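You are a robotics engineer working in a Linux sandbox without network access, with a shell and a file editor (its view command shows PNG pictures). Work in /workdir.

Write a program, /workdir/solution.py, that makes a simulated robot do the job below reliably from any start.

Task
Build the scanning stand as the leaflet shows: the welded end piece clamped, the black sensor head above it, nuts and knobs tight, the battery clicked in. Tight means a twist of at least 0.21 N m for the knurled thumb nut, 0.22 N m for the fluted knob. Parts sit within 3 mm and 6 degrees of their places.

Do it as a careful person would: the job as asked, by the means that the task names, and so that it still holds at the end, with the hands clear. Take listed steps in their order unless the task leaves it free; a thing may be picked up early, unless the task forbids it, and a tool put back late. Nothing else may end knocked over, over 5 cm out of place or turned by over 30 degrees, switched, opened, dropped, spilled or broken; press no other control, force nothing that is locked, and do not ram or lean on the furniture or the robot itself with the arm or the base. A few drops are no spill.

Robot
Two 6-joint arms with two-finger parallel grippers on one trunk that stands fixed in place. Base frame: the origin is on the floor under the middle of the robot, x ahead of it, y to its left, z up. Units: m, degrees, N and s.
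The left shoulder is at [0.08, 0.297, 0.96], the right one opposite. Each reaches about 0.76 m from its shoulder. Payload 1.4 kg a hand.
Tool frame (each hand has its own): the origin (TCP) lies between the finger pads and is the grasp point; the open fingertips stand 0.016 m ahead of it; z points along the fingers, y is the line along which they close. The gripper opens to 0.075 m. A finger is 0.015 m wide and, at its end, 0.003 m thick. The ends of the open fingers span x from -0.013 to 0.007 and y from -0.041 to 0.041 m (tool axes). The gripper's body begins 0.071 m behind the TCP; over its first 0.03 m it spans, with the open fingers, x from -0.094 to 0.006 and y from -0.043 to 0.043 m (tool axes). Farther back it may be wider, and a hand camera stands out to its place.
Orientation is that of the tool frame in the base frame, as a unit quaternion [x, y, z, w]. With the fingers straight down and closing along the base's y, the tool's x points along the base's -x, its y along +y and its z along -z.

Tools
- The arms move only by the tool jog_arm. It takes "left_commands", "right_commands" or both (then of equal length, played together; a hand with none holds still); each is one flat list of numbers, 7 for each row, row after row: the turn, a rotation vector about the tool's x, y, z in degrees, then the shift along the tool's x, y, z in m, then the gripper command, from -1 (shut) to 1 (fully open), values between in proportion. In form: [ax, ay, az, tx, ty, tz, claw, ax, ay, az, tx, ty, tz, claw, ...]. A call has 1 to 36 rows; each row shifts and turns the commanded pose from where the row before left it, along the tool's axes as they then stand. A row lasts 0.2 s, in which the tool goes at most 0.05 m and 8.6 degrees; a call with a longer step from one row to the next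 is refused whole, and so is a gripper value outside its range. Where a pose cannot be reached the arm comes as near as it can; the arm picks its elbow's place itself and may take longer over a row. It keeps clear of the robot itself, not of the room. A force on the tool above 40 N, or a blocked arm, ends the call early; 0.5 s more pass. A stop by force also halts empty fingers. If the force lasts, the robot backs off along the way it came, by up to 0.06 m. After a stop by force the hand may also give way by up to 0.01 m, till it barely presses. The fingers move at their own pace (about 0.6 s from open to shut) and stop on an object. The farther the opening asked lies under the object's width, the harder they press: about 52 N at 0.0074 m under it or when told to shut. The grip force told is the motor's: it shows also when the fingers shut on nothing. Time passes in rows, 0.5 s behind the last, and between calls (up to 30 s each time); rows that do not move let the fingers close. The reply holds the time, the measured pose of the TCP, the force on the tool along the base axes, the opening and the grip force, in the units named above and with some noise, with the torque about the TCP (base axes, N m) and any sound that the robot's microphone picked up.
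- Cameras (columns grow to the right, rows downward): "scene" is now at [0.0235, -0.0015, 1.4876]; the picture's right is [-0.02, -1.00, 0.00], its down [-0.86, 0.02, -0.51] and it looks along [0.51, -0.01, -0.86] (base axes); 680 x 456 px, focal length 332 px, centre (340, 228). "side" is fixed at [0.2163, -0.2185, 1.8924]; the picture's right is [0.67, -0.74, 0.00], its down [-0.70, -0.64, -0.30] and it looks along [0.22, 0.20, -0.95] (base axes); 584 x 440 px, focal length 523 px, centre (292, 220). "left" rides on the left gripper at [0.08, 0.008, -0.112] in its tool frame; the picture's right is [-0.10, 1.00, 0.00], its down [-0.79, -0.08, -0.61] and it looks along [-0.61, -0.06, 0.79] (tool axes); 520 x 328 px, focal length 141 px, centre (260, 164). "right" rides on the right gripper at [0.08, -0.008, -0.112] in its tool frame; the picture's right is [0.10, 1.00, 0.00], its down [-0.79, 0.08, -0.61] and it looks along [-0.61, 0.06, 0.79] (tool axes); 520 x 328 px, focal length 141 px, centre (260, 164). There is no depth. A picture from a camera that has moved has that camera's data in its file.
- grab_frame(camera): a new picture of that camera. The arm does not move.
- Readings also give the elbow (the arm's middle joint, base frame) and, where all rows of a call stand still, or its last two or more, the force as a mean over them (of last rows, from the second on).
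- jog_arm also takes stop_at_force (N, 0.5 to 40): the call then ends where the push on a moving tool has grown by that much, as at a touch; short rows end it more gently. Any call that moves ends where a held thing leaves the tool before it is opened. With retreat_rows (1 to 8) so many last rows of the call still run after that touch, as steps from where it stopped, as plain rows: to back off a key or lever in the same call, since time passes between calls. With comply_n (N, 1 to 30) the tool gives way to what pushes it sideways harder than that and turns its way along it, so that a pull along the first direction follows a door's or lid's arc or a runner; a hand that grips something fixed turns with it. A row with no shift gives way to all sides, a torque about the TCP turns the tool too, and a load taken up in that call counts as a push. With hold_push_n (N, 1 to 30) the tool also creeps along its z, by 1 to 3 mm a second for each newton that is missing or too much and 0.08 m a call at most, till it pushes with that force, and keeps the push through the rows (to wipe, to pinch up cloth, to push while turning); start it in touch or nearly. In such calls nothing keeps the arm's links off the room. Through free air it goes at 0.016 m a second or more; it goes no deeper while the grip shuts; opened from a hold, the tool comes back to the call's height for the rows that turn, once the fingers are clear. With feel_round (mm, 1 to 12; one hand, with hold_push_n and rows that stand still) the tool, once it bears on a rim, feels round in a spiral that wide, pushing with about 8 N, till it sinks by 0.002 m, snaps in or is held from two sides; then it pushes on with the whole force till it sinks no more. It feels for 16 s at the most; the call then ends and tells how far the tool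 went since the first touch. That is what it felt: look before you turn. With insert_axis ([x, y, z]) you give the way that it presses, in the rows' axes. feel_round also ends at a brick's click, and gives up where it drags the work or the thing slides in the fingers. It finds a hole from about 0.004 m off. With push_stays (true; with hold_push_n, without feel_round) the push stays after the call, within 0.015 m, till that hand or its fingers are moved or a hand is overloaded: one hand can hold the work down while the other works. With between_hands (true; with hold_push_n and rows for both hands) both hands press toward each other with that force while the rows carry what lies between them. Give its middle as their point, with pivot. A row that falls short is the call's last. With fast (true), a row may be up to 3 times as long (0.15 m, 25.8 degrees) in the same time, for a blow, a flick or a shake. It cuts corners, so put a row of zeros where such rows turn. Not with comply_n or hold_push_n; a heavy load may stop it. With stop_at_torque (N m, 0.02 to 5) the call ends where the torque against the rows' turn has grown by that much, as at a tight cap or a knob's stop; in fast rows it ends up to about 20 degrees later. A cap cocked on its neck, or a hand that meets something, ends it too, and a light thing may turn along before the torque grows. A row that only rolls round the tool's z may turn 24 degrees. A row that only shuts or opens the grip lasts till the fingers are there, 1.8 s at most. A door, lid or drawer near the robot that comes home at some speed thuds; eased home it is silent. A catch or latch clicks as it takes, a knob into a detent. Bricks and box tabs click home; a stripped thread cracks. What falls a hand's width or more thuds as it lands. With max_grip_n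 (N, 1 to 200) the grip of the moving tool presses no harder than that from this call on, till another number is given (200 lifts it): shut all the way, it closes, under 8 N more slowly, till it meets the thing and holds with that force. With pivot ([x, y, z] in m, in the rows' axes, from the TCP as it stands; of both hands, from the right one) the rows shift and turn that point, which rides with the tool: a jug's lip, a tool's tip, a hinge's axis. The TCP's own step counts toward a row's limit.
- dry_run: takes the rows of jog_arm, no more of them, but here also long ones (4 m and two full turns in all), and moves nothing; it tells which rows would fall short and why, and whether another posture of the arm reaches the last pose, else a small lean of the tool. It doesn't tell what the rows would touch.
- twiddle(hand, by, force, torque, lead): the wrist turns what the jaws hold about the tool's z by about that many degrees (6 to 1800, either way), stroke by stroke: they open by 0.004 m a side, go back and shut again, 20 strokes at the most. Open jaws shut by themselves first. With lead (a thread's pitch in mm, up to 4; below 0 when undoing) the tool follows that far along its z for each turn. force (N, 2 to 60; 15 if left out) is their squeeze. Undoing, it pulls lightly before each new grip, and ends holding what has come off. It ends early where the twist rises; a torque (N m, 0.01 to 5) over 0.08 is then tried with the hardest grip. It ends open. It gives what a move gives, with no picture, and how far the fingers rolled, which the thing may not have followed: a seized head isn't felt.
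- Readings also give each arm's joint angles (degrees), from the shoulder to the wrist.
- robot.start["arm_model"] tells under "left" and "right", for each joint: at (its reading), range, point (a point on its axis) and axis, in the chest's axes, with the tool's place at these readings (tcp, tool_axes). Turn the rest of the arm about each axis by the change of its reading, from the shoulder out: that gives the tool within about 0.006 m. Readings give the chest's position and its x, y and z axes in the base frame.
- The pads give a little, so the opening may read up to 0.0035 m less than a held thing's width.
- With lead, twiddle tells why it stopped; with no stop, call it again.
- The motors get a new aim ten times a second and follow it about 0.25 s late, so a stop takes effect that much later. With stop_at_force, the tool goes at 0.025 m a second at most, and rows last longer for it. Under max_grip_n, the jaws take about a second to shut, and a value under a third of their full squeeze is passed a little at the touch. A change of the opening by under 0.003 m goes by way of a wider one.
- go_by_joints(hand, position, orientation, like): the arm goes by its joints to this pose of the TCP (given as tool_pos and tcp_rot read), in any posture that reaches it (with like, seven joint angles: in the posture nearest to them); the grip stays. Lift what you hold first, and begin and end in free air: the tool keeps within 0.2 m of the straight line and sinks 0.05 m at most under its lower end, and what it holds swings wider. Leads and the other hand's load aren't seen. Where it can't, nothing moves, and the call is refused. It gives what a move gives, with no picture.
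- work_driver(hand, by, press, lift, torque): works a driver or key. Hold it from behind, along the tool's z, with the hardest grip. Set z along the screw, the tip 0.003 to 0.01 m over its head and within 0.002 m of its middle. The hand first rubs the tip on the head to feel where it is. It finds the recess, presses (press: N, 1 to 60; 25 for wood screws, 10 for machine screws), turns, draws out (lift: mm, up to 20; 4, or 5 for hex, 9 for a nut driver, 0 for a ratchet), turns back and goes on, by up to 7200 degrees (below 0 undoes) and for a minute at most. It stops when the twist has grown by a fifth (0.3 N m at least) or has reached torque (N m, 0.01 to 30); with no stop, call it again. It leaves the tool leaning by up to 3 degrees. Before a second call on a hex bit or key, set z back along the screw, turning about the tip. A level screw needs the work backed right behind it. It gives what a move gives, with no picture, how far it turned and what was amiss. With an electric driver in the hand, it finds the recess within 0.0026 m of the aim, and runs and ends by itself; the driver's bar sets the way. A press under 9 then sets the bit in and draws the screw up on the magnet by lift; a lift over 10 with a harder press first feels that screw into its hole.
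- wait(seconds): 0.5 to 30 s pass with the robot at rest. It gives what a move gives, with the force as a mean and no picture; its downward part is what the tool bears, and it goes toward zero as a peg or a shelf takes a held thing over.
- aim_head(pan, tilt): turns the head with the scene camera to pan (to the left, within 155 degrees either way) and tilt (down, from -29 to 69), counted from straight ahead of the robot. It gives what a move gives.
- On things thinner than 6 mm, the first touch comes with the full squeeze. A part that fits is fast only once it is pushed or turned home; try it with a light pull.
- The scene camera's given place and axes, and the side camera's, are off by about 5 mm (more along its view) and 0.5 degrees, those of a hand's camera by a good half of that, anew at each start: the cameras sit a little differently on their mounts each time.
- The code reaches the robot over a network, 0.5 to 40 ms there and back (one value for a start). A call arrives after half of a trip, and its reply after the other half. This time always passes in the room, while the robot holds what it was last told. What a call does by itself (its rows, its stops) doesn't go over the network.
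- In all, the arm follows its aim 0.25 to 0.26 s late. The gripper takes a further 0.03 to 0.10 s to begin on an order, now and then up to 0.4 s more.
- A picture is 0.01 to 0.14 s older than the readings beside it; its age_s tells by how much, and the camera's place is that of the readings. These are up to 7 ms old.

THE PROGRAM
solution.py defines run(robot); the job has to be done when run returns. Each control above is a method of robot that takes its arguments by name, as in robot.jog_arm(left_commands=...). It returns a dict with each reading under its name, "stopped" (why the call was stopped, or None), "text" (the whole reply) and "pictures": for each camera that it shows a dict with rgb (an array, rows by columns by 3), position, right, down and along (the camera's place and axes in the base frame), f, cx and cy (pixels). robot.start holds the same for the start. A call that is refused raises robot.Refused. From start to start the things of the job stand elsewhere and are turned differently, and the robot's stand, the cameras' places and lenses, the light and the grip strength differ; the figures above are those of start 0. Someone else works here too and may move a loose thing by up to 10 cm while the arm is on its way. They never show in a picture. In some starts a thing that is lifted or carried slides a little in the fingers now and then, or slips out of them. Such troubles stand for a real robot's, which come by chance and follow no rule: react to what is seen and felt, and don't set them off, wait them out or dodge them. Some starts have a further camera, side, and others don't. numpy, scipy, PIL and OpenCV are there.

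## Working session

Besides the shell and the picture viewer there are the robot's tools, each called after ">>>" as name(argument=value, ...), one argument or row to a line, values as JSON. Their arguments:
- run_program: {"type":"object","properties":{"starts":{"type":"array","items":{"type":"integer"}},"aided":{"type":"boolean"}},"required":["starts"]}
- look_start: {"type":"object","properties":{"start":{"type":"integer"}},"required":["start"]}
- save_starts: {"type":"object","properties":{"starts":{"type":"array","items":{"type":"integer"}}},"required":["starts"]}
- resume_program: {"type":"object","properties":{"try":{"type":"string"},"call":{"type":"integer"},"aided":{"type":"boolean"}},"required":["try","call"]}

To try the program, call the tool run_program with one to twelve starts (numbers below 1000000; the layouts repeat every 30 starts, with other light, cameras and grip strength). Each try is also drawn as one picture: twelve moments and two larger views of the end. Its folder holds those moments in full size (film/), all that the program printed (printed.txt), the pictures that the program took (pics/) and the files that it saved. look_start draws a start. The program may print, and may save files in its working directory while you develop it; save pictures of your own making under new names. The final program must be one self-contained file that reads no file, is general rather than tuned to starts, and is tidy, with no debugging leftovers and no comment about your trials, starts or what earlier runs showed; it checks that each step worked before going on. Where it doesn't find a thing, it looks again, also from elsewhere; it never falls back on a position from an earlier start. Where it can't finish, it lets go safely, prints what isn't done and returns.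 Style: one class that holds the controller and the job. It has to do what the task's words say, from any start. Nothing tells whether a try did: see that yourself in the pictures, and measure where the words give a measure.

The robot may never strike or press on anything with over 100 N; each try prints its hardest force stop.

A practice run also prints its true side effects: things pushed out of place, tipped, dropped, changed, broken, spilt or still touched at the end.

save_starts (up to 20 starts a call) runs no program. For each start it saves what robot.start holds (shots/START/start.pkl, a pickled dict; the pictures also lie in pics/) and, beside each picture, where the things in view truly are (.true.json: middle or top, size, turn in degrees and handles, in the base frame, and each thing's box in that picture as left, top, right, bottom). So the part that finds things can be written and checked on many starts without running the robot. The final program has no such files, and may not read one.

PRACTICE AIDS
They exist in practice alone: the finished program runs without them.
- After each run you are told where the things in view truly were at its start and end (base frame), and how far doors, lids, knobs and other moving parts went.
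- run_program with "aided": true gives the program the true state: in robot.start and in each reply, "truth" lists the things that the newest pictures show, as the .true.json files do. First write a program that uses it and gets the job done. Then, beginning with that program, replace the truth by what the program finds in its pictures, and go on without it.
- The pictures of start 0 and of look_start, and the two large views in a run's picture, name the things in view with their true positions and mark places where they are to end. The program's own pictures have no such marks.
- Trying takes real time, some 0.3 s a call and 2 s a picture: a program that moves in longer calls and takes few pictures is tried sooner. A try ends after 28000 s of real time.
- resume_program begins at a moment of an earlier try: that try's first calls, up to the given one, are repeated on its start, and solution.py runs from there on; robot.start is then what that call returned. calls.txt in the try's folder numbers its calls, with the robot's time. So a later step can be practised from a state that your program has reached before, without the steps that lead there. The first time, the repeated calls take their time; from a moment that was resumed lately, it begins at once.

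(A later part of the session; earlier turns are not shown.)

```bash
cd /workdir/dev; cat p70_motion.py p82_plan.py p83_handle.py
```

```text
# -------------------------------------------------------------- the job

WIDE_OPEN = 0.075
MOVE_COST = 2.5
PUSH = 2.5
RUN_UP = 0.003
OVERHEAD = 0.085
FIRM_TWIST = 0.48
TALL = 0.06


class StandBuilder:
    """Finds the parts, and puts them together in the leaflet's order."""

    def __init__(self, robot):
        self.robot = robot
        self.mishaps = (RuntimeError, LookupError, ValueError, robot.Refused)
        self.chance = np.random.default_rng(0)
        self.fixtures = [(TABLE, ORIGIN), (PLATE, ORIGIN), (RACKS, ORIGIN)]
        self.trunk = []
        self.parts = []
        self.scene_pose = None
        self.lost = {}
        self.carrier = ORIGIN
        self.clicked = False
        self.arms = [self.new_arm('left', 1), self.new_arm('right', -1)]
        self.read(robot.start)

    def new_arm(self, name, side):
        stand = pose((0.06, 0.3 * side, 0.96))
        return Record(name=name, side=side, stand=stand, foot=stand, mount=None, errors=USUAL,
                      spread=np.diag(DOUBT ** 2), joints=None, command=None, synced=False,
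                      drag=np.array([-DRAG, DRAG]), ways=np.zeros(6), opening=WIDE_OPEN,
                      signs=(-side, 1, 1, 1, side, side), part=None, hold=None)

    # ---------------------------------------------------------- moving

    def read(self, reply):
        """Takes the readings of a reply into the arms' state."""
        self.clicked |= 'snap' in reply.get('text', '').partition('heard')[2]
        for arm in self.arms:
            arm.gap = max(0.0, reply[f'{arm.name}_finger_gap'])
            arm.force = np.array(reply.get(f'{arm.name}_mean force')
                                 or reply[f'{arm.name}_wrist_force'])
            arm.moment = np.array(reply[f'{arm.name}_moment'])
            angles = np.delete(reply[f'{arm.name}_joint angles'], 2)
            tool = chain((angles - ZERO_READINGS) * arm.signs)[-1]
            tool[:3, 3] = reply[f'{arm.name}_tool_pos'] - arm.stand[:3, 3]
            before, arm.joints = arm.joints, joints_for(tool)
            if arm.command is None:
                arm.command, arm.synced = arm.joints, False
            if before is not None:
                self.forget(arm, np.exp(-np.abs(arm.joints - before).max() / 20))
            arm.sides = np.tanh((arm.command - arm.joints) / DRAG * 2)
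            self.locate(arm)
        return reply

    @staticmethod
    def locate(arm):
        arm.tool = true_tool(arm, arm.errors)
        arm.posture = arm.joints + joint_errors(arm.errors, arm.joints, arm.sides)
        if arm.part:
            arm.part.pose = arm.tool @ arm.hold

    @staticmethod
    def forget(arm, kept):
        """Lets the part of the hand's error that follows no rule fade to this share."""
        share = np.ones_like(DOUBT)
        share[WANDER] = kept
        arm.errors = arm.errors * share
        arm.spread = arm.spread * np.outer(share, share) + np.diag((1 - share ** 2) * DOUBT ** 2)

    def send(self, arm, commands, **options):
        """Plays these joint commands, one or more rows each; returns the last reply.

        A nearly straight elbow is moved slowly, since the hand then lags its readings.
        """
        if not arm.synced:
            self.sync(arm)
        commands = np.array([arm.command, *np.clip(commands, LOWEST - RESERVE, HIGHEST + RESERVE)])
        claw = float(np.clip(2 * arm.opening / WIDE_OPEN - 1, -1, 1))
        aims, rows = chain(commands)[-1], []
        lags = np.abs(np.diff(straightness(commands[:, 2] - STRAIGHT))) * 14
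        for aim, goal, lag in zip(aims, aims[1:], lags):
            count = 1 + int(max(np.linalg.norm(goal[:3, 3] - aim[:3, 3]) / 0.048, lag,
                                np.linalg.norm(turn_between(aim, goal)) / 8.4))
            steps = between(aim, goal, np.arange(count + 1) / count)
            rows += [[*turn_between(ORIGIN, change), *change[:3, 3], claw]
                     for change in inverse(steps[:-1]) @ steps[1:]]
        for first in range(0, len(rows), 36):
            flat = np.ravel(rows[first:first + 36]).tolist()
            reply = self.robot.jog_arm(**{f'{arm.name}_commands': flat}, **options)
            if reply['stopped']:
                break
        arm.command = None if reply['stopped'] else commands[-1]
        self.read(reply)
        if arm.part and arm.gap < max(arm.grip.width - 0.007, MM):
            part, arm.part = arm.part, None
            self.lose(part, 'slipped out of the fingers')
        return reply

    def sync(self, arm):
        """Gives the arm an absolute command, so that it is known where the next rows start."""
        aim = arm.stand @ chain(arm.command)[-1]
        elbow_up = (arm.command + (0, -5, 10, -5, 0, 0)) * arm.signs + ZERO_READINGS
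        try:
            self.read(self.robot.go_by_joints(
                hand=arm.name, position=aim[:3, 3].tolist(), like=np.insert(elbow_up, 2, 0).tolist(),
                orientation=Rotation.from_matrix(aim[:3, :3]).as_quat().tolist()))
            arm.synced = True
        except self.robot.Refused:
            arm.synced = False

    @staticmethod
    def leads(arm, postures, ways):
        """How far the command must lead the readings, for friction and for what the hand holds."""
        lead = arm.drag.mean(0) + ways * (arm.drag[1] - arm.drag[0]) / 2
        if arm.part:
            kind = arm.part.kind
            lead = lead + strain(postures, apply(arm.hold, kind.shape.middle), kind.weight * Z)
        return lead

    def follow(self, arm, path, free=True, **options):
        """Moves through these true postures.

        In free air the friction is learnt from how far the joints trail at the end.
        """
        if leeway(arm, path[-1]) < min(leeway(arm, arm.posture) - 3, -4.5):
            raise RuntimeError(f'the {arm.name} arm does not reach so far')
        ways = []
        for step in np.diff(path, axis=0, prepend=[arm.posture]):
            arm.ways = np.clip(arm.ways + step / DRAG * 6, -1, 1)
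            ways.append(arm.ways)
        readings = path - joint_errors(arm.errors, path - arm.errors[OFFSET], np.array(ways))
        commands = readings + self.leads(arm, path, np.array(ways))
        reply = self.send(arm, [*commands, commands[-1]], **options)
        if free and reply['stopped']:
            raise RuntimeError(f"the {arm.name} arm was {reply['stopped']}")
        if free and np.linalg.norm((chain(readings[-1])[-1] - chain(arm.joints)[-1])[:3, 3]) > 0.03:
            arm.command, arm.synced = arm.joints, False
            raise RuntimeError(f'the {arm.name} arm fell short of its way')
        if free:
            weights = np.clip([-arm.ways, arm.ways], 0, 1)
            arm.drag = np.clip(arm.drag + 0.5 * weights * (readings[-1] - arm.joints),
                               [-2.5 * DRAG, -0.3 * DRAG], [0.3 * DRAG, 2.5 * DRAG])
        return reply

    def bear(self, arm, frame, force, rows=2):
        """Commands the held part to this pose, and so far beyond it as to exert this force."""
        tool = frame @ inverse(arm.hold)
        aim, lower = posture(arm, np.array([tool, shifted(tool, -2 * MM * Z)]))
        arm.ways = np.clip((lower - aim) / DRAG * 6, -1, 1)
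        command = (aim - joint_errors(arm.errors, arm.joints, arm.ways)
                   + self.leads(arm, aim, arm.ways)
                   + strain(aim, apply(arm.hold, arm.part.kind.tip), force))
        return self.send(arm, np.linspace(arm.command, command, rows + 1)[1:])

    def glide(self, arm, tool, step=0.012, **options):
        """Moves the tool straight to this pose."""
        count = 1 + int(max(np.linalg.norm(tool[:3, 3] - arm.tool[:3, 3]) / step,
                            np.linalg.norm(turn_between(arm.tool, tool)) / 6))
        tools = between(arm.tool, tool, np.arange(1, count + 1) / count)
        return self.follow(arm, posture(arm, tools), **options)

    def lift(self, arm, height, **options):
        self.glide(arm, self.stretched(arm, arm.tool, height * Z), **options)

    def open_to(self, arm, opening, **options):
        arm.opening = min(opening, WIDE_OPEN)
        return self.send(arm, [arm.command] * 2, **options)

    def bodies(self, arm=None, without=None, alone=False):
        """All that may stand in the way of this arm, or in a camera's view."""
        skipped = (without, arm and arm.part)
        unseen = [part for name, part in self.lost.items() if arm and name == 'square post']
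        return (self.fixtures + (self.trunk if arm else [])
                + [(part.kind.shape, part.pose) for part in self.parts + unseen
                   if not any(part is other for other in skipped)]
                + [body for other in self.arms if other is not arm and not alone
                   for body in arm_bodies(other)])

    def travel(self, arm, tool):
        """Moves the tool to this pose, round everything on the bench."""
        self.sync(arm)
        corners = self.route(arm, tool)
        places = chain(corners)[-1][:, :3, 3]
        rows = np.maximum(np.linalg.norm(np.diff(places, axis=0), axis=1) / 0.04,
                          np.abs(np.diff(corners, axis=0)).max(1) / 8)
        marks = np.r_[0, np.cumsum(rows + 1e-6)]
        count = int(marks[-1]) + 4
        pace = np.minimum(np.minimum(np.arange(count), np.arange(count)[::-1]) + 1, 3)
        stops = np.cumsum(pace) / pace.sum() * marks[-1]
        self.follow(arm, np.stack([np.interp(stops, marks, one) for one in corners.T], 1))

    def route(self, arm, tool, strays=0):
        """The corners, as postures, of a short way with room to spare."""
        bodies, gap, load = self.bodies(arm), max(arm.gap, arm.opening), np.zeros((0, 4))
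        if arm.part:
            points = apply(arm.hold, arm.part.kind.shape.marks)
            load = np.c_[points, np.full(len(points), 2 * MM)]
        ends = np.array([arm.posture, posture(arm, tool)])
        at_ends = arm_room(arm, ends, gap, bodies, load)
        nodes = np.vstack([self.detours(arm, end, strays) for end in ends])
        nodes = np.r_[ends, nodes[arm_room(arm, nodes, gap, bodies, load) > 0.004]]
        places = chain(nodes)[-1][:, :3, 3]
        low = ramp(arm_room(arm, nodes, gap, bodies[:1], load, OVERHEAD), OVERHEAD, 0.04)
        lengths = (np.linalg.norm(places[:, None] - places, axis=2) + 0.03
                   + np.abs(nodes[:, None] - nodes).max(2) * 0.002)

        @cache
        def spare(first, second):
            count = 3 + int(lengths[first, second] / 0.012)
            postures = np.linspace(nodes[first], nodes[second], count)
            away = np.linalg.norm(chain(postures)[-1][:, None, :3, 3] - places[:2], axis=2)
            free = arm_room(arm, postures, gap, bodies, load)
            return np.where(free > (at_ends - MM + 0.15 * away).min(1), np.inf, free).min()

        for wanted in (0.022, 0.012, 0.004):
            costs = lengths + 2 * np.maximum(low[:, None], low) * apart(places[:, None], places)
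            while True:
                earlier = dijkstra(costs, indices=1, return_predecessors=True)[1]
                if earlier[0] < 0:
                    break
                way = [0]
                while way[-1] != 1:
                    way.append(earlier[way[-1]])
                tight = next((leg for leg in zip(way, way[1:]) if spare(*leg) < wanted), None)
                if tight is None:
                    return nodes[way]
                costs[tight] = costs[tight[::-1]] = 0
        if strays:
            raise LookupError(f'the {arm.name} arm finds no free way')
        return self.route(arm, tool, strays=60)

    def detours(self, arm, joints, strays):
        """Postures above and behind this one, also with the wrist straight, and some at random."""
        tool, plain = true_chain(arm, joints * [(1, 1, 1, 1, 1, 1), (1, 1, 1, 1, 0, 0)])[-1]
        shifts = pose([up * Z - back * spin(Z, joints[0])[:3, 0]
                       for up in (0.03, 0.08, 0.14, 0.21, 0.3) for back in (0, 0.04, 0.11, 0.22)])
        nudges = pose(self.chance.normal(-0.03 * Z, (0.03, 0.01, 0.02), (strays, 3)),
                      self.chance.normal(0, (5, 15, 5), (strays, 3)))
        postures = posture(arm, np.r_[shifts @ tool, shifts @ plain, tool @ nudges])
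        return postures[leeway(arm, postures) > 0]

    @staticmethod
    def stretched(arm, tool, shift):
        """This tool pose shifted by so much, or as far as the arm gets."""
        tools = pose(np.outer(np.linspace(0, 1, 13), shift)) @ tool
        return tools[np.cumprod(leeway(arm, posture(arm, tools[1:])) > -1.5).sum()]

    def parking(self, arm):
        return arm.foot @ chain(np.array([48 * arm.side, -3, 9, -42, 0, 0.0]))[-1]

    def park(self, arm):
        if np.linalg.norm(arm.tool[:3, 3] - self.parking(arm)[:3, 3]) > 0.04:
            self.travel(arm, self.parking(arm))


    # -------------------------------------------------------- planning

    def pose_costs(self, arm, tools, width, lift, bodies, fussy=0):
        """How awkward it is to grip at each of these tool poses and to come and go from above."""
        costs = np.full(len(tools), np.inf)
        postures = posture(arm, np.array([shifted(tools, up * Z)
                                          for up in (0, 6 * MM, lift / 2, lift)]))
        within = leeway(arm, postures).min(0) > 0
        if within.any():
            postures = postures[:, within]
            free = arm_room(arm, postures, width + 10 * MM, bodies, enough=0.016)
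            cost = (3 * ramp(free[1:].min(0), 0.016, 0) ** 3
                    + 2 * ramp(leeway(arm, postures).min(0), 15, 0) ** 2
                    + (2 + 6 * fussy ** 3) * ramp(postures[..., 2].min(0) - STRAIGHT, 45, 5) ** 2)
            costs[within] = np.where(free.min(0) > 0.8 * MM, cost, np.inf)
        return costs

    def grip_costs(self, arm, part, frame, grips, fussy=1):
        """For each grip on the part at this pose, the least cost and the tool's pose for it."""
        bodies, lift = self.bodies(arm, part, alone=True), part.kind.depth + 0.01
        tools = frame @ part.kind.twins @ np.array([grip.tool for grip in grips])[:, None]
        costs = np.zeros(tools.shape[:2]) + [[grip.cost] for grip in grips]
        for width in {grip.width for grip in grips}:
            alike = [grip.width == width for grip in grips]
            costs[alike] += self.pose_costs(arm, tools[alike].reshape(-1, 4, 4), width, lift,
                                            bodies, fussy).reshape(sum(alike), -1)
        sight = angle(apply(tools, EYE) - frame[:3, 3], Z)
        costs += fussy * ((sight - 35) / 45) ** 2 + (angle(tools[..., :3, 2], -Z) / 70) ** 2
        return costs.min(1), tools[np.arange(len(grips)), costs.argmin(1)]

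    def stations(self, part, rests, count=9):
        """Free poses, on the table or the plate, in which the part can rest for a new grip."""
        shape, bodies = part.kind.shape, self.bodies(None, part, alone=True)
        spots = corners_of(np.arange(-0.185, 0.2, 0.015), np.arange(-0.54, 0.55, 0.015), (0,))
        spots += self.chance.uniform(-0.007, 0.007, 3)
        spots[:, 2] = ground_height(spots)
        free, stations = np.zeros(len(spots)), []
        for level in (0, DECK * MM):
            on = np.isclose(spots[:, 2], level)
            free[on] = room(spots[on, None] + np.outer((0.004, 0.025, 0.05), Z), 0,
                            higher_than(level, bodies), 0.12)
        merit = (np.minimum(free, shape.radius + 0.025) - 0.05 * apart(spots, -0.08 * X)
                 + self.chance.uniform(0, 0.002, len(spots)))
        rims = spots[:, None] + rim(20, 0, count=8) * MM
        merit[(np.ptp(ground_height(rims), axis=1) > 0) | ~on_table(spots, -0.04)] = -1
        for _ in range(count):
            spot = spots[np.argmax(merit)]
            merit[apart(spots, spot) < 0.075] = -1
            frames = shifted(np.array([frame for frame, _ in rest_poses(part.kind, rests, 22.5)]),
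                             spot)
            points = apply(frames, shape.points)
            feet = points[..., 2] < spot[2] + MM
            tall = points[..., 2].max(1) > 0.1
            borne = (np.isclose(ground_height(points), spot[2]) & on_table(points, -0.012)
                     & (apart(points[..., None, :], UNEVEN).min(-1) > 0.008))
            spare = room(apply(frames, shape.marks), 0, higher_than(spot[2], bodies))
            costs = 1 - 30 * spare + 2 * (frames[:, 2, 2] < 0.9) + 5 * tall
            new = np.abs(points - apply(part.pose, shape.points)).max((1, 2)) > 0.015
            firm = (borne | ~feet).all(1) & (spare > 0.008) & new & (~tall | on_table(spot, -0.12))
            stations += [Record(pose=frame, depth=0, seat=None, cost=cost)
                         for frame, cost in zip(frames[firm], costs[firm])]
        return stations

    def holders(self, part):
        """Empty holes of the plate, or the rack, in which the part can wait for a new grip."""
        frames, depth = [], part.kind.depth
        if part.name in PEGS:
            frames = pose(np.c_[SPARE_HOLES, [PEG_FOOT] * 4] * MM)
        elif part.name == 'square post':
            frames = part.kind.seats
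        elif part.name == 'sensor bridge':
            frames, depth = [BRIDGE_RACK], 0
        return [Record(pose=frame, depth=depth, seat=None, cost=0) for frame in frames
                if all(apart(other.pose[:3, 3], frame[:3, 3]) > 0.02 for other in self.parts)]

    def move(self, arm, part, grip, target):
        """The move of a part to a target with this grip, with the part's pose at both ends."""
        start, end = (self.grip_costs(arm, part, frame, [grip], fussy)[1][0]
                      @ inverse(grip.tool) for frame, fussy in ((part.pose, 0.5), (target.pose, 1)))
        return Record(arm=arm, grip=grip, start=start, end=end, depth=target.depth,
                      seat=target.seat)

    def plan(self, part, goal):
        """The first move on the cheapest way of a part to its goal, with new grips in between."""
        kind, targets = part.kind, [Record(pose=part.pose, cost=0)]
        costs = [[self.grip_costs(arm, part, part.pose, kind.grips, 0.5)[0] for arm in self.arms]]
        stages = ((lambda: [goal], 2.2 * MOVE_COST),
                  (lambda: self.holders(part) or self.stations(part, kind.rests[:1]),
                   6 * MOVE_COST),
                  (lambda: self.stations(part, kind.rests[:2]), np.inf),
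                  (lambda: self.stations(part, kind.rests), np.inf))
        for more, enough in stages if np.min(costs) < np.inf else ():
            targets += more()
            costs += [[self.grip_costs(arm, part, one.pose, kind.grips)[0] for arm in self.arms]
                      for one in targets[len(costs):]]
            table = np.array(costs)
            moves = np.array([(table + row).min((1, 2)) + MOVE_COST + one.cost
                              for row, one in zip(table, targets)])
            total, then = dijkstra(moves, indices=1, return_predecessors=True)
            if total[0] < enough:
                arm, grip = np.unravel_index((table[0] + table[then[0]]).argmin(), table.shape[1:])
                return self.move(self.arms[arm], part, kind.grips[grip], targets[then[0]])
        return None


    # -------------------------------------------------------- handling

    def approach(self, arm, tool, within=0.8 * MM):
        """Glides to a pose, and makes up for what friction leaves undone."""
        outward = 0.004 * unit((tool - arm.foot)[:3, 3] * (1, 1, 0))
        tool = self.stretched(arm, shifted(tool, -outward), outward)
        for _ in range(3):
            self.glide(arm, tool)
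            if np.linalg.norm(arm.tool[:3, 3] - tool[:3, 3]) < within:
                break

    def track(self, arm, part):
        """Looks whether a part is still where it was, and refines its pose."""
        shots = self.shots([self.look(arm)], part)
        turn = 0.01 if part.kind.round and abs(part.pose[2, 2]) > 0.95 else 2
        best = fit([shots[0][::2]], part.kind.shape, part.pose,
                   np.diag([2 * MM, 2 * MM, MM, 0.3, 0.3, turn]), (5, 4, 3, 2, 2, 2))
        if best.count > 30 and likeness(*shots[0][:2], part.kind, best.pose, shots[0][2])[0] < 0:
            self.lose(part, 'has been moved')
        part.pose = best.pose
        return best

    def grasp(self, part, move):
        arm, grip, part.pose = move.arm, move.grip, move.start
        self.take_turn(arm)
        tool, bodies = part.pose @ grip.tool, self.bodies(arm, part)
        out = way_out(part, grip)
        hover = self.stretched(arm, tool, max(top_of(part) + 0.022 - tool[2, 3], 0.025) * out)
        way = posture(arm, between(tool, hover, (0, 0.5, 1)))
        arm.opening = max((min(grip.width + more * MM, WIDE_OPEN) for more in (24, 17, 10)),
                          key=lambda gap: arm_room(arm, way, gap, bodies, enough=0.005).min() // MM)
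        self.travel(arm, hover)
        for short in (0.008 if grip.firm else 0.025, 0):
            self.track(arm, part)
            self.approach(arm, shifted(part.pose @ grip.tool, short * out),
                          1.5 * MM + short * grip.firm)
        opening = arm.opening
        self.open_to(arm, 0, max_grip_n=200)
        if arm.gap > grip.width + 0.004:
            self.open_to(arm, opening)
            self.approach(arm, shifted(arm.tool, 0.003 * Z))
            self.open_to(arm, 0)
        if abs(arm.gap - grip.width + MM) > 0.005:
            self.lose(part, 'is not between the fingers')
        hold = inverse(arm.tool) @ part.pose
        point, across = apply(hold, grip.point), hold[:3, :3] @ grip.tool[:3, 1]
        centring = pose(-point[1] * Y, unit(np.cross(across, Y)) * angle(across, Y))
        arm.part, arm.hold, arm.grip = part, about(point, centring) @ hold, grip

    def pick(self, part, move):
        self.grasp(part, move)
        self.lift(move.arm, part.kind.depth + 0.01, step=0.008)

    def check_hold(self, arm, slack=1.0):
        """Looks how the part sits in the fingers; its distance from the camera does not show."""
        part, view = arm.part, self.look(arm)
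        axes, freedom = arm.tool[:3, :3], np.zeros((6, 5))
        turns = axes * (0.6, 2.0, 0.01 if part.kind.round else 0.5)
        lever = middle_of(part) - apply(part.pose, arm.grip.point)
        freedom[:3, 0] = unit(np.cross(axes[:, 1], middle_of(part) - view.pose[:3, 3])) * 1.5 * MM
        freedom[:3, 1] = axes[:, 1] * 0.5 * MM
        freedom[:, 2:] = np.r_[np.cross(np.radians(turns.T), lever).T, turns]
        down, fits = unit(axes[:, 1] * axes[2, 1] - Z), []
        shape, screens = part.kind.shape, view.robot + self.bodies(arm)[1:]
        for slide in np.arange(0, min(0.32 * shape.radius, 0.025), 0.003):
            one = fit([(view, screens)], shape, shifted(part.pose, slide * down), freedom * slack,
                      (5, 4, 3, 2, 2, 2))
            edges = outline(view, shape, one.pose, screens)
            support = edge_support(view, one.pose, *edges) if len(edges[0]) else 0
            fits.append((one.count * (one.found + support - 1) - slack * one.amounts @ one.amounts
                         - 8 * (slide > 0), one))
        best = max(fits, key=lambda one: one[0])[1]
        arm.hold = inverse(arm.tool) @ best.pose
        self.locate(arm)
        return best

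    def carry(self, arm, frame, height, **options):
        """Glides the held part to this height over a pose."""
        self.glide(arm, shifted(frame, height * Z) @ inverse(arm.hold), step=0.004, **options)

    def lay_down(self, arm, goal):
        self.carry(arm, goal, 0.005)
        self.carry(arm, goal, 0, free=False)
        self.bear(arm, shifted(goal, offset(arm.part, goal)), -1.5 * Z)
        if offset(arm.part, goal)[2] > 0.009:
            raise RuntimeError(f'the {arm.part.name} cannot be set down here')

    def place(self, move):
        """Ends a move; a part that slips out at its goal is looked for there first."""
        arm, part = move.arm, move.arm.part
        self.check_hold(arm)
        tool = move.end @ inverse(arm.hold)
        self.travel(arm, self.stretched(arm, tool, (move.depth + 0.012) * Z))
        self.check_hold(arm)
        try:
            (self.insert if move.depth else self.lay_down)(arm, move.end)
            self.release(arm)
        finally:
            if not arm.part:
                self.drop_from_list(part)
                self.parts.append(part)
                part.pose, part.berthed = move.end, move.depth > 0
        if move.seat is not None:
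            self.confirm(arm, part)
            part.seat = move.seat

    def sitting(self, views, part):
        """The part's measured pose if the views show it where it is meant to be, else None."""
        shots = self.shots(views, part)
        best = fit([shot[::2] for shot in shots], part.kind.shape, part.pose,
                   np.diag([1.5 * MM, 1.5 * MM, 3 * MM, 2, 2, 0.01 if part.kind.round else 2]),
                   (5, 4, 3, 2, 2, 2))
        score = np.mean([likeness(view, maps, part.kind, best.pose, screens)[0]
                         for view, maps, screens in shots])
        near = (np.linalg.norm(apply(best.pose, part.kind.shape.middle) - middle_of(part)) < 0.004
                and np.linalg.norm(turn_between(part.pose, best.pose)) < 5.5)
        self.note = score, best
        return best.pose if near and score > 0.1 else None

    def confirm(self, arm, part):
        """Looks whether a part sits in its seat; one that carries others is measured for them."""
        if part.name == 'battery' and self.clicked:
            return
        if part.name not in CARRIERS and self.sitting([self.look(arm)], part) is not None:
            return
        seen = self.sitting(self.close_views(middle_of(part), part.kind.shape.radius, part), part)
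        if seen is None:
            raise RuntimeError(f'the {part.name} does not sit in its place')
        if part.name in CARRIERS:
            level = pose((seen - part.pose)[:3, 3] * (1, 1, 0), turn_between(part.pose, seen) * Z)
            change = about(part.pose[:3, 3], level)
            part.pose, self.carrier = change @ part.pose, change @ self.carrier

    def release(self, arm):
        part = arm.part
        self.bear(arm, part.pose, 0 * Z)
        arm.part = None
        self.open_to(arm, arm.gap + 0.012)
        clear = np.clip(top_of(part) + 0.022 - arm.tool[2, 3], 0.02, 0.04)
        self.glide(arm, self.stretched(arm, arm.tool, clear * way_out(part, arm.grip)))

    def put_down(self, arm):
        """Sets the held part down at the handiest free place."""
        part = arm.part
        targets = self.holders(part) + self.stations(part, part.kind.rests[:2])
        grip = Record(**{**vars(arm.grip), 'tool': inverse(arm.hold)})
        costs = [self.grip_costs(arm, part, one.pose, [grip])[0][0] + one.cost
                 + self.chance.uniform(0, 2) for one in targets]
        self.place(self.move(arm, part, grip, targets[np.argmin(costs)]))
```

```bash
cd /workdir/dev; cat p84_insert.py p85_screw.py p86_fetch.py p87_job.py
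```

```text
    # ------------------------------------------------------- inserting

    def leaning(self, arm, mouth):
        """A way to stroke the held part over the mouth, and its leaning pose there."""
        kind = arm.part.kind
        ways = kind.ways @ mouth[:3, :3].T
        frames = about(apply(mouth, kind.tip), pose(turn=np.cross(Z, ways) * kind.lean)) @ mouth
        costs = self.pose_costs(arm, frames @ inverse(arm.hold), arm.grip.width - 0.008, 0.01,
                                self.bodies(arm)).clip(None, 9)
        costs -= 0.01 * leeway(arm, posture(arm, frames @ inverse(arm.hold)))
        lever = np.linalg.norm(arm.grip.point - kind.tip)
        costs += np.abs(ways @ arm.tool[:3, 0]) * lever / 0.05
        best = np.argmin(costs + self.chance.uniform(0, 0.7, len(ways)) * (costs < 8))
        return ways[best], frames[best]

    def hook(self, arm, mouth):
        """Strokes the leaning part over the mouth till it catches; False if it slides past."""
        part = arm.part
        way, frame = self.leaning(arm, mouth)
        start = shifted(frame, -RUN_UP * way)
        self.carry(arm, start, 0.009)
        self.carry(arm, start, 0.005, free=False)
        self.check_hold(arm, 0.5)
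        self.carry(arm, start, 0, free=False)
        for pull in np.arange(0, 4.6, 0.5):
            off = offset(part, frame)
            if off[2] < -0.004:
                break
            if off @ way > 0.004 + pull * MM:
                return False
            ahead = unit((max(off @ way, 0) + 0.005) * way - off * (1, 1, 0))
            self.bear(arm, shifted(frame, off), pull * ahead - PUSH * Z)
        return True

    def sink(self, arm, goal, strokes=10):
        """Presses the held part down upright, and works it to and fro wherever it sticks."""
        part, before, stuck = arm.part, np.inf, 0
        while stuck < strokes:
            off = offset(part, goal)
            if off[2] < 0:
                return
            stuck = stuck + 1 if off[2] > before - MM else 0
            before, pull = min(before, off[2]), min(0.7 * stuck, 3)
            way = unit((self.chance.normal(0, 0.5 * MM, 3) - off) * (1, 1, 0))
            twist = about(apply(goal, part.kind.tip), spin(Z, pull * self.chance.uniform(-1, 1)))
            self.bear(arm, shifted(twist @ goal, off), pull * way - (PUSH + 1) * Z, 3)

    def snap(self, arm, goal):
        """Presses the held part down harder and harder, rocking it, till it clicks home."""
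        frame = shifted(goal, offset(arm.part, goal))
        for force in range(8, 25, 2):
            rock = pose(turn=self.chance.uniform(-1, 1, 3) * (force - 8) / 5)
            if not self.clicked:
                self.bear(arm, frame @ rock, self.chance.uniform(-1, 1, 3) - force * Z, 3)
        self.bear(arm, frame, 0 * Z)

    def level(self, arm, goal):
        """Lets the held part settle in the mouth of its seat, and grips it anew."""
        self.open_to(arm, arm.gap + 0.007)
        self.open_to(arm, 0)
        arm.hold = inverse(arm.tool) @ shifted(goal, 0.002 * Z)
        self.locate(arm)
        self.check_hold(arm)

    def enter(self, arm, goal):
        """Tries once to get the held part in; if it has come beside its stud, it is drawn off."""
        part = arm.part
        mouth = shifted(goal, part.kind.depth * Z)
        if not part.kind.lean:
            self.carry(arm, mouth, 0.005)
            self.check_hold(arm, 0.5)
            self.carry(arm, mouth, 0, free=False)
        if not part.kind.lean or self.hook(arm, mouth):
            self.sink(arm, goal)
            off = offset(part, goal)
            if part.kind.thread and 0.003 < apart(off, 0) < 0.009:
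                self.bear(arm, shifted(goal, off), 3 * unit(off * (1, 1, 0)) - PUSH * Z, 3)
        self.bear(arm, shifted(goal, offset(part, goal)), -PUSH * Z, 3)

    def insert(self, arm, seat):
        """Works the held part into its seat, and looks whether it is down."""
        part, self.clicked = arm.part, False
        for attempt, nearer in enumerate(np.array([0, 2.5, -2.5, 0, 5, -5]) * MM):
            sight = unit(middle_of(part) - apply(arm.tool, EYE))
            aside = self.chance.normal(nearer * sight, min(attempt, 1) * 0.6 * MM)
            goal = shifted(seat, aside * (1, 1, 0))
            self.enter(arm, goal)
            self.check_hold(arm, 0.5)
            off = offset(part, goal)
            height = off[2] - sight[2] * (off[:2] @ sight[:2]) / (sight[:2] @ sight[:2] + 0.3)
            centred = apart(off, 0) < 0.0065
            if part.name == 'battery':
                if centred:
                    self.snap(arm, goal)
                if centred and not self.clicked and height < 0.005:
                    self.level(arm, goal)
                    self.snap(arm, goal)
                if self.clicked:
                    return
            elif centred and height < max(0.0025, min(attempt, 2) * part.kind.depth / 5):
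                self.bear(arm, shifted(goal, off), -8 * Z, 3)
                return
            over = off[2] - part.kind.depth
            if centred and abs(over) < 0.005:
                farther = -over * sight[2] / (sight[2] ** 2 + 0.3)
                arm.hold = inverse(arm.tool) @ shifted(part.pose, farther * sight)
            self.lift(arm, 0.01 - min(over, 0), step=0.004, free=False)
            self.sync(arm)
        raise RuntimeError(f'the {part.name} does not go into its seat')

    # -------------------------------------------------------- screwing

    def longest_stroke(self, part, seat):
        """The arm, the grip and the part's poses along the best turn that a hand can give it."""
        frames, strokes = seat @ spin(Z, np.arange(720, 0, -8)), []
        for arm in self.arms:
            bodies = self.bodies(arm, part, alone=True)
            for grip in [one for one in part.kind.grips if one.tool[2, 2] < 0]:
                tools = shifted(frames, -2 * MM * Z) @ grip.tool
                costs = self.pose_costs(arm, tools, grip.width, 0.02, bodies)
                run = max(np.split(np.arange(len(frames)), np.flatnonzero(costs > 2.5)), key=len)
                worth = 4 - grip.cost - (angle(grip.tool[:3, 2], -Z) / 40) ** 2
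                strokes.append((np.sum(worth - costs[run[1:]]), arm, grip, frames[run[1:]]))
        return max(strokes, key=lambda one: one[0])[1:]

    def height_on_stud(self, arm, part, seat):
        """Looks how far a part on its stud still is above its seat."""
        view = self.look(arm)
        part.pose = fit([(view, view.robot + self.bodies(arm, part)[1:])], part.kind.shape,
                        part.pose, np.diag([0.3 * MM, 0.3 * MM, 3 * MM, 0.1, 0.1, 0.01])).pose
        height = np.clip(offset(part, seat)[2], -MM, part.kind.thread + 0.004)
        part.pose = shifted(seat, height * Z)
        return height

    @staticmethod
    def twist(arm, part):
        """The torque with which the part resists being done up."""
        return arm.moment[2] + np.cross(arm.tool[:3, 3] - part.pose[:3, 3], arm.force)[2]

    def tighten(self, arm, part, path):
        """Turns along this path till the twist is well over tight; the steps taken, else 0."""
        twists = [0] * 5
        for step in path:
            self.follow(arm, np.array([step, step]), free=False)
            twists.append(self.twist(arm, part))
            if np.mean(twists[-2:]) > FIRM_TWIST or np.mean(twists[-5:]) > 0.8 * FIRM_TWIST:
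                return len(twists) - 5
        return 0

    def screw(self, part, seat):
        """Runs a nut or a knob down its stud with a light grip, and does it up with a hard one."""
        arm, grip, frames = self.longest_stroke(part, seat)
        self.take_turn(arm)
        arm.opening, heights = grip.width + 0.009, [np.inf] * 4
        first = shifted(frames[0], offset(part, seat)) @ grip.tool
        self.travel(arm, self.stretched(arm, first, 0.025 * Z))
        self.track(arm, part)
        self.glide(arm, first)
        for _ in range(600 // len(frames)):
            heights.append(self.height_on_stud(arm, part, seat))
            down = heights[-1] < 0.5 * MM or heights[-5] - heights[-1] < 0.04 * MM * len(frames)
            back, path = (posture(arm, shifted(frames, (heights[-1] - lower) * Z) @ grip.tool)
                          for lower in (0, 2 * MM))
            self.open_to(arm, 0, max_grip_n=200 if down else 20)
            if abs(arm.gap - grip.width + MM) > 0.005:
                raise RuntimeError(f'the fingers miss the {part.name} on its stud')
            if down:
                steps = self.tighten(arm, part, path)
            else:
                steps = 0
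                self.follow(arm, path, free=False)
            if steps and heights[-1] > 0.004:
                self.follow(arm, back[steps - 1::-1], free=False)
                steps = 1
            elif steps:
                self.follow(arm, back[[max(steps - 2, 0)]], free=False)
                self.open_to(arm, grip.width + 0.009)
                part.pose = seat
                return self.lift(arm, 0.03)
            self.open_to(arm, grip.width + 0.009)
            self.follow(arm, back[steps - 1::-1], free=False)
        raise RuntimeError(f'the {part.name} does not get tight')


    # -------------------------------------------------------- fetching

    def reaches(self, arm, part, skin):
        """Free tool poses of all sorts that have their fingertips at the part."""
        count, uniform, found = 30000, self.chance.uniform, np.zeros((0, 4, 4))
        spots, bodies = apply(part.pose, skin), self.bodies(arm, part, alone=True)
        for _ in range(12):
            tools = (spin(Z, heading(middle_of(part) - arm.foot[:3, 3]))
                     @ spin(Y, uniform(-95, 10, count)) @ spin(X, self.chance.normal(0, 22, count))
                     @ spin(Z, uniform(-117, 117, count)) @ FINGERS_DOWN)
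            turns = squaring(tools, part) * uniform(0.4, 1.2, (count, 1)).clip(0, 1)
            places = self.chance.choice(spots, (2, count)).mean(0)
            tools = pose(places, turns) @ tools @ pose(-0.012 * Z)
            tools = tools[leeway(arm, posture(arm, tools)) > 0][:4000]
            spare = arm_room(arm, posture(arm, tools), 0, bodies, enough=2 * MM)
            found = np.r_[found, tools[spare > MM]]
            if not 0 < len(found) < 3000:
                break
        return found

    def odd_grips(self, arm, part):
        """Grips from any side on a part that lies out of reach of its usual ones."""
        skin, steps = skin_of(part.kind.shape), np.array([0, 0.005, 0.01, 0.02])[:, None, None]
        grips = [grip for tool in inverse(part.pose) @ self.reaches(arm, part, skin)
                 if (grip := pinch(skin, tool)) and (grip.firm or top_of(part) > TALL)]
        return [grip for grip in sorted(grips, key=lambda one: one.cost)[:200]
                for balls in [hand_balls(0, min(round(grip.width / MM) + 17, 75))]
                if room(apply(part.pose @ grip.tool, balls[:, :3]) + steps * way_out(part, grip),
                        balls[:, 3], [(part.kind.shape, part.pose)]).min() > MM]

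    def presses(self, arm, part):
        """The back of a shut finger laid on a low part, with its tip as far beyond as may be."""
        skin, back, grips = apply(part.pose, skin_of(part.kind.shape)), inverse(part.pose), []
        tilts, rolls, beyond = corners_of(range(50, 76, 2), (-101, -90, -79, 79, 90, 101),
                                          np.array([22, 16, 10, 4, -4, -12]) * MM).T
        hands = (pose(np.outer(2.5 * MM + 0.15 * beyond, Z)) @ spin(Y, -tilts) @ spin(Z, rolls)
                 @ FINGERS_DOWN @ pose(np.outer(beyond, (0.35, 0, 1)) - 0.016 * Z))
        turns = heading(middle_of(part) - arm.foot[:3, 3]) + np.arange(-30, 31, 10)
        for turn in turns if top_of(part) < TALL else ():
            heights = skin @ (Z + 0.3 * spin(Z, turn)[:3, 0])
            spot = skin[heights > heights.max() - MM].mean(0)
            tools = pose(spot, turn * Z) @ hands
            best = np.argmin(self.pose_costs(arm, tools, 0, 0.02, self.bodies(arm, part, True))
                             - 400 * beyond)
            grips.append(Record(width=0, cost=15 - 200 * beyond[best], point=apply(back, spot),
                                tool=back @ tools[best], firm=False))
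        return grips

    def best_grips(self, part, known=()):
        """The ways, as (cost, arm, grip), to get hold of a part as it lies, the handiest first."""
        options = []
        for arm in self.arms:
            grips = [*part.kind.grips, *known, *self.odd_grips(arm, part), *self.presses(arm, part)]
            costs = self.grip_costs(arm, part, part.pose, grips, 0)[0]
            options += [(cost, arm, grip) for cost, grip in zip(costs, grips)]
        return sorted(options, key=lambda one: one[0])

    def handiness(self, part, frame):
        """The cost of the best usual grip on the part at this pose."""
        return min(self.grip_costs(arm, part, frame, part.kind.grips, 0)[0].min()
                   for arm in self.arms)

    def threatened(self, part):
        """Whether the stand, as it grows, will get in the way of the hand that takes this part."""
        fixtures, names = self.fixtures, list(KINDS)
        self.fixtures = fixtures + [(KINDS[name].shape, seat)
                                    for name in names[:names.index(part.name)]
                                    for seat in KINDS[name].seats]
        later = self.handiness(part, part.pose)
        if later > 3:
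            later = self.best_grips(part)[0][0]
        self.fixtures = fixtures
        return later > 3 and self.best_grips(part)[0][0] < later - 2

    def lifting(self, part, options):
        """A move, with one of these grips, to a place beside the plate where the part is handy."""
        stations = [one for one in self.stations(part, part.kind.rests[:2], 30) + self.holders(part)
                    if not ground_height(one.pose[None, :3, 3])]
        for cost, arm, grip in [one for one in options if one[2].firm and one[0] < np.inf][:8]:
            costs = [self.grip_costs(arm, part, one.pose, [grip], 0)[0][0] + one.cost
                     for one in stations]
            for k in np.argsort(costs)[:40]:
                if costs[k] < np.inf and self.handiness(part, stations[k].pose) < 2:
                    return Record(**vars(self.move(arm, part, grip, stations[k])), cost=cost)
        return None

    def remoteness(self, part):
        """A grid of slides, and how far round the racks the part has still to go after each."""
        grid = corners_of(np.arange(-0.39, 0.07, 0.013), np.arange(-0.26, 0.27, 0.013), (0,))
        spare = room(apply(pose(grid) @ part.pose, part.kind.shape.marks), 0,
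                     higher_than(0, self.fixtures))
        steps = apart(grid[:, None], grid)
        costs = steps * (steps < 0.03) * (1 + 8 * ramp(spare, 0.03, 0) ** 3)
        reach = np.min([apart(grid + middle_of(part), arm.foot[:3, 3]) for arm in self.arms], 0)
        return grid, dijkstra(costs, indices=np.flatnonzero(reach < 0.43), min_only=True)

    def dragging(self, part, options):
        """The slide over the table, with one of these grips, that brings the part nearest.

        A round part is drawn only a short way and nearly along the finger, since it may roll.
        """
        longest, widest = (0.05, 45) if part.kind.round else (0.125, 105)
        (grid, remoteness), choices = self.remoteness(part), [Record(cost=np.inf, grip=None)]
        for cost, arm, grip in [one for one in options if not one[2].firm and one[0] < np.inf][:7]:
            bodies = self.bodies(arm, part, alone=True)
            inward = heading(arm.foot[:3, 3] - middle_of(part))
            for way in spin(Z, inward + np.arange(-widest, widest + 1, 15))[:, :3, 0]:
                slides = np.outer(np.arange(0, longest, 0.008), way)
                spare = room(apply(pose(slides) @ part.pose, part.kind.shape.marks), 0,
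                             higher_than(0, bodies))
                costs = self.pose_costs(arm, drawing(arm, part, grip, slides), grip.width, 0.02,
                                        bodies)
                free = (spare > min(spare[0], 0.012) - MM) & np.isfinite(costs)
                left = remoteness[apart(slides[:, None], grid).argmin(1)]
                gains = (left[0] - left) * np.cumprod(free)
                if gains.max() > 0.012:
                    choices.append(Record(arm=arm, grip=grip, start=part.pose,
                                          end=shifted(part.pose, slides[gains.argmax()]),
                                          cost=cost + 3 - 5 * gains.max() / longest))
        return min(choices, key=lambda one: one.cost)

    def drag(self, part, move):
        """Draws a part over the table, between the fingers or under them."""
        arm, grip, slide = move.arm, move.grip, (move.end - move.start)[:3, 3]
        if grip.width:
            self.grasp(part, move)
            self.glide(arm, shifted(arm.tool, slide + 2 * MM * Z), step=0.004, free=False)
            self.release(arm)
            return
        self.take_turn(arm)
        arm.opening = 0.03
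        self.travel(arm, shifted(part.pose @ grip.tool, 0.035 * Z))
        self.track(arm, part)
        arm.opening, tools = 0, drawing(arm, part, grip, np.outer(np.linspace(0, 1, 30), slide))
        self.approach(arm, shifted(tools[0], 0.006 * Z), 2 * MM)
        path = posture(arm, tools)
        path += strain(path, 0 * Z, -(PUSH + 1.5 * part.kind.weight) * Z)
        self.follow(arm, path, free=False)
        part.pose = shifted(part.pose, slide)
        self.glide(arm, shifted(tools[-1], 0.035 * Z), step=0.003, free=False)

    def way_nearer(self, part, known=(), without=()):
        """The best lift or slide of an awkward part, as if some other parts were not there."""
        parts = self.parts
        self.parts = [one for one in parts if not any(one is other for other in without)]
        try:
            options = self.best_grips(part, known)
            return (options[0][2].firm and self.lifting(part, options)
                    or self.dragging(part, options))
        finally:
            self.parts = parts

    @staticmethod
    def obstacle(part, move, others):
        """The one of the other parts, if any, that is most in the way of this move."""
        frames = between(move.start, move.end, np.linspace(0, not move.grip.firm, 8))
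        joints = posture(move.arm, frames @ move.grip.tool)
        load = np.insert(apply(inverse(move.grip.tool), part.kind.shape.marks), 3, 0.007, 1)
        rooms = [(arm_room(move.arm, joints, move.grip.width + 0.01, [(one.kind.shape, one.pose)],
                           load).clip(0, None) + np.arange(8) * 0.1 * MM).min() for one in others]
        return others[np.argmin(rooms)] if min(rooms, default=1) < 0.008 else None

    def fetch(self, part, *waiting):
        """Brings an awkward part nearer, or first takes away what is in the way."""
        waiting = [middle_of(part), *waiting]
        others = [one for one in self.loose()
                  if apart(middle_of(one), waiting).min() > 0.012 and len(waiting) < 3]
        ideal = self.way_nearer(part, without=others)
        move = self.way_nearer(part, known=[ideal.grip] if ideal.grip else [])
        if ideal.cost < move.cost - 2 and (obstacle := self.obstacle(part, ideal, others)):
            self.fetch(self.inspect(obstacle), *waiting)
        elif not move.grip:
            raise RuntimeError(f'no hand can get at the {part.name}')
        elif move.grip.firm:
            self.pick(part, move)
            self.place(move)
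        else:
            self.drag(part, move)

    # -------------------------------------------------------- building

    def let_go(self, arm):
        """Lowers the held part till it touches something, and opens the fingers."""
        drop = apply(arm.part.pose, arm.part.kind.shape.points)[:, 2].min()
        with suppress(*self.mishaps):
            self.glide(arm, shifted(arm.tool, -drop * Z), free=False, stop_at_force=8)
        if arm.part:
            self.release(arm)

    def recover(self):
        """After a mishap: frees the fingers, draws the hands up and puts down what they hold."""
        for arm in self.arms:
            for _ in range(3):
                with suppress(*self.mishaps):
                    if not arm.part and arm.opening < arm.gap + 0.002:
                        self.open_to(arm, arm.gap + 0.012, max_grip_n=200)
                    if arm.tool[2, 3] < self.parking(arm)[2, 3] - 0.01:
                        self.lift(arm, 0.03, step=0.006, free=False)
                if not arm.part:
                    break
                with suppress(*self.mishaps):
                    self.put_down(arm)
            if arm.part:
                with suppress(*self.mishaps):
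                    self.let_go(arm)

    def persist(self, step, *details, tries=14):
        """Does a step, and again after each mishap; tells whether it came off."""
        for _ in range(tries):
            try:
                step(*details)
                return True
            except self.mishaps as mishap:
                print(f'Mishap: {mishap}.')
                self.recover()
        return False

    def lay_out(self, name):
        """Finds all parts of a kind, and fetches those that the growing stand would shut in."""
        for _ in range(10):
            if self.lacking(name):
                self.survey(name)
            elif part := next((one for one in self.loose(name) if self.threatened(one)), None):
                self.fetch(self.inspect(part))
            else:
                return

    def fit_part(self, name, number):
        """Brings a part into its seat, by as many moves as that takes, and makes it fast."""
        kind = KINDS[name]
        seat = self.carrier @ kind.seats[number]
        goal = Record(pose=shifted(seat, kind.thread * Z), depth=kind.depth, seat=number, cost=0)
        near = seat[:3, 3]
        for _ in range(15):
            for part in self.parts:
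                if (part.name, part.seat) == (name, number):
                    return self.screw(part, seat) if kind.thread else None
            if self.lacking(name):
                self.survey(name)
                continue
            part = self.inspect(min(self.loose(name), key=lambda one: apart(middle_of(one), near)))
            move = self.plan(part, goal)
            if move:
                self.pick(part, move)
                self.place(move)
            else:
                self.fetch(part)
            near = middle_of(part)
        raise RuntimeError(f'the {name} cannot be brought to its seat')

    def prepare(self):
        self.find_bench()
        self.spot([self.overview()], 0.1 * X, 0.64, KINDS)

    def build(self):
        """Does the whole job, and prints what is left undone."""
        steps = [(name, number) for name in KINDS for number in range(len(KINDS[name].seats))]
        if self.persist(self.prepare) and all(self.persist(self.calibrate, arm)
                                              for arm in self.arms):
            for name in KINDS:
                self.persist(self.lay_out, name, tries=3)
            while steps and self.persist(self.fit_part, *steps[0]):
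                steps.pop(0)
        for arm in self.arms:
            self.persist(self.park, arm, tries=3)
        for name, number in steps:
            print(f'Not done: {name} {number + 1} is not fitted.')


def run(robot):
    StandBuilder(robot).build()
```

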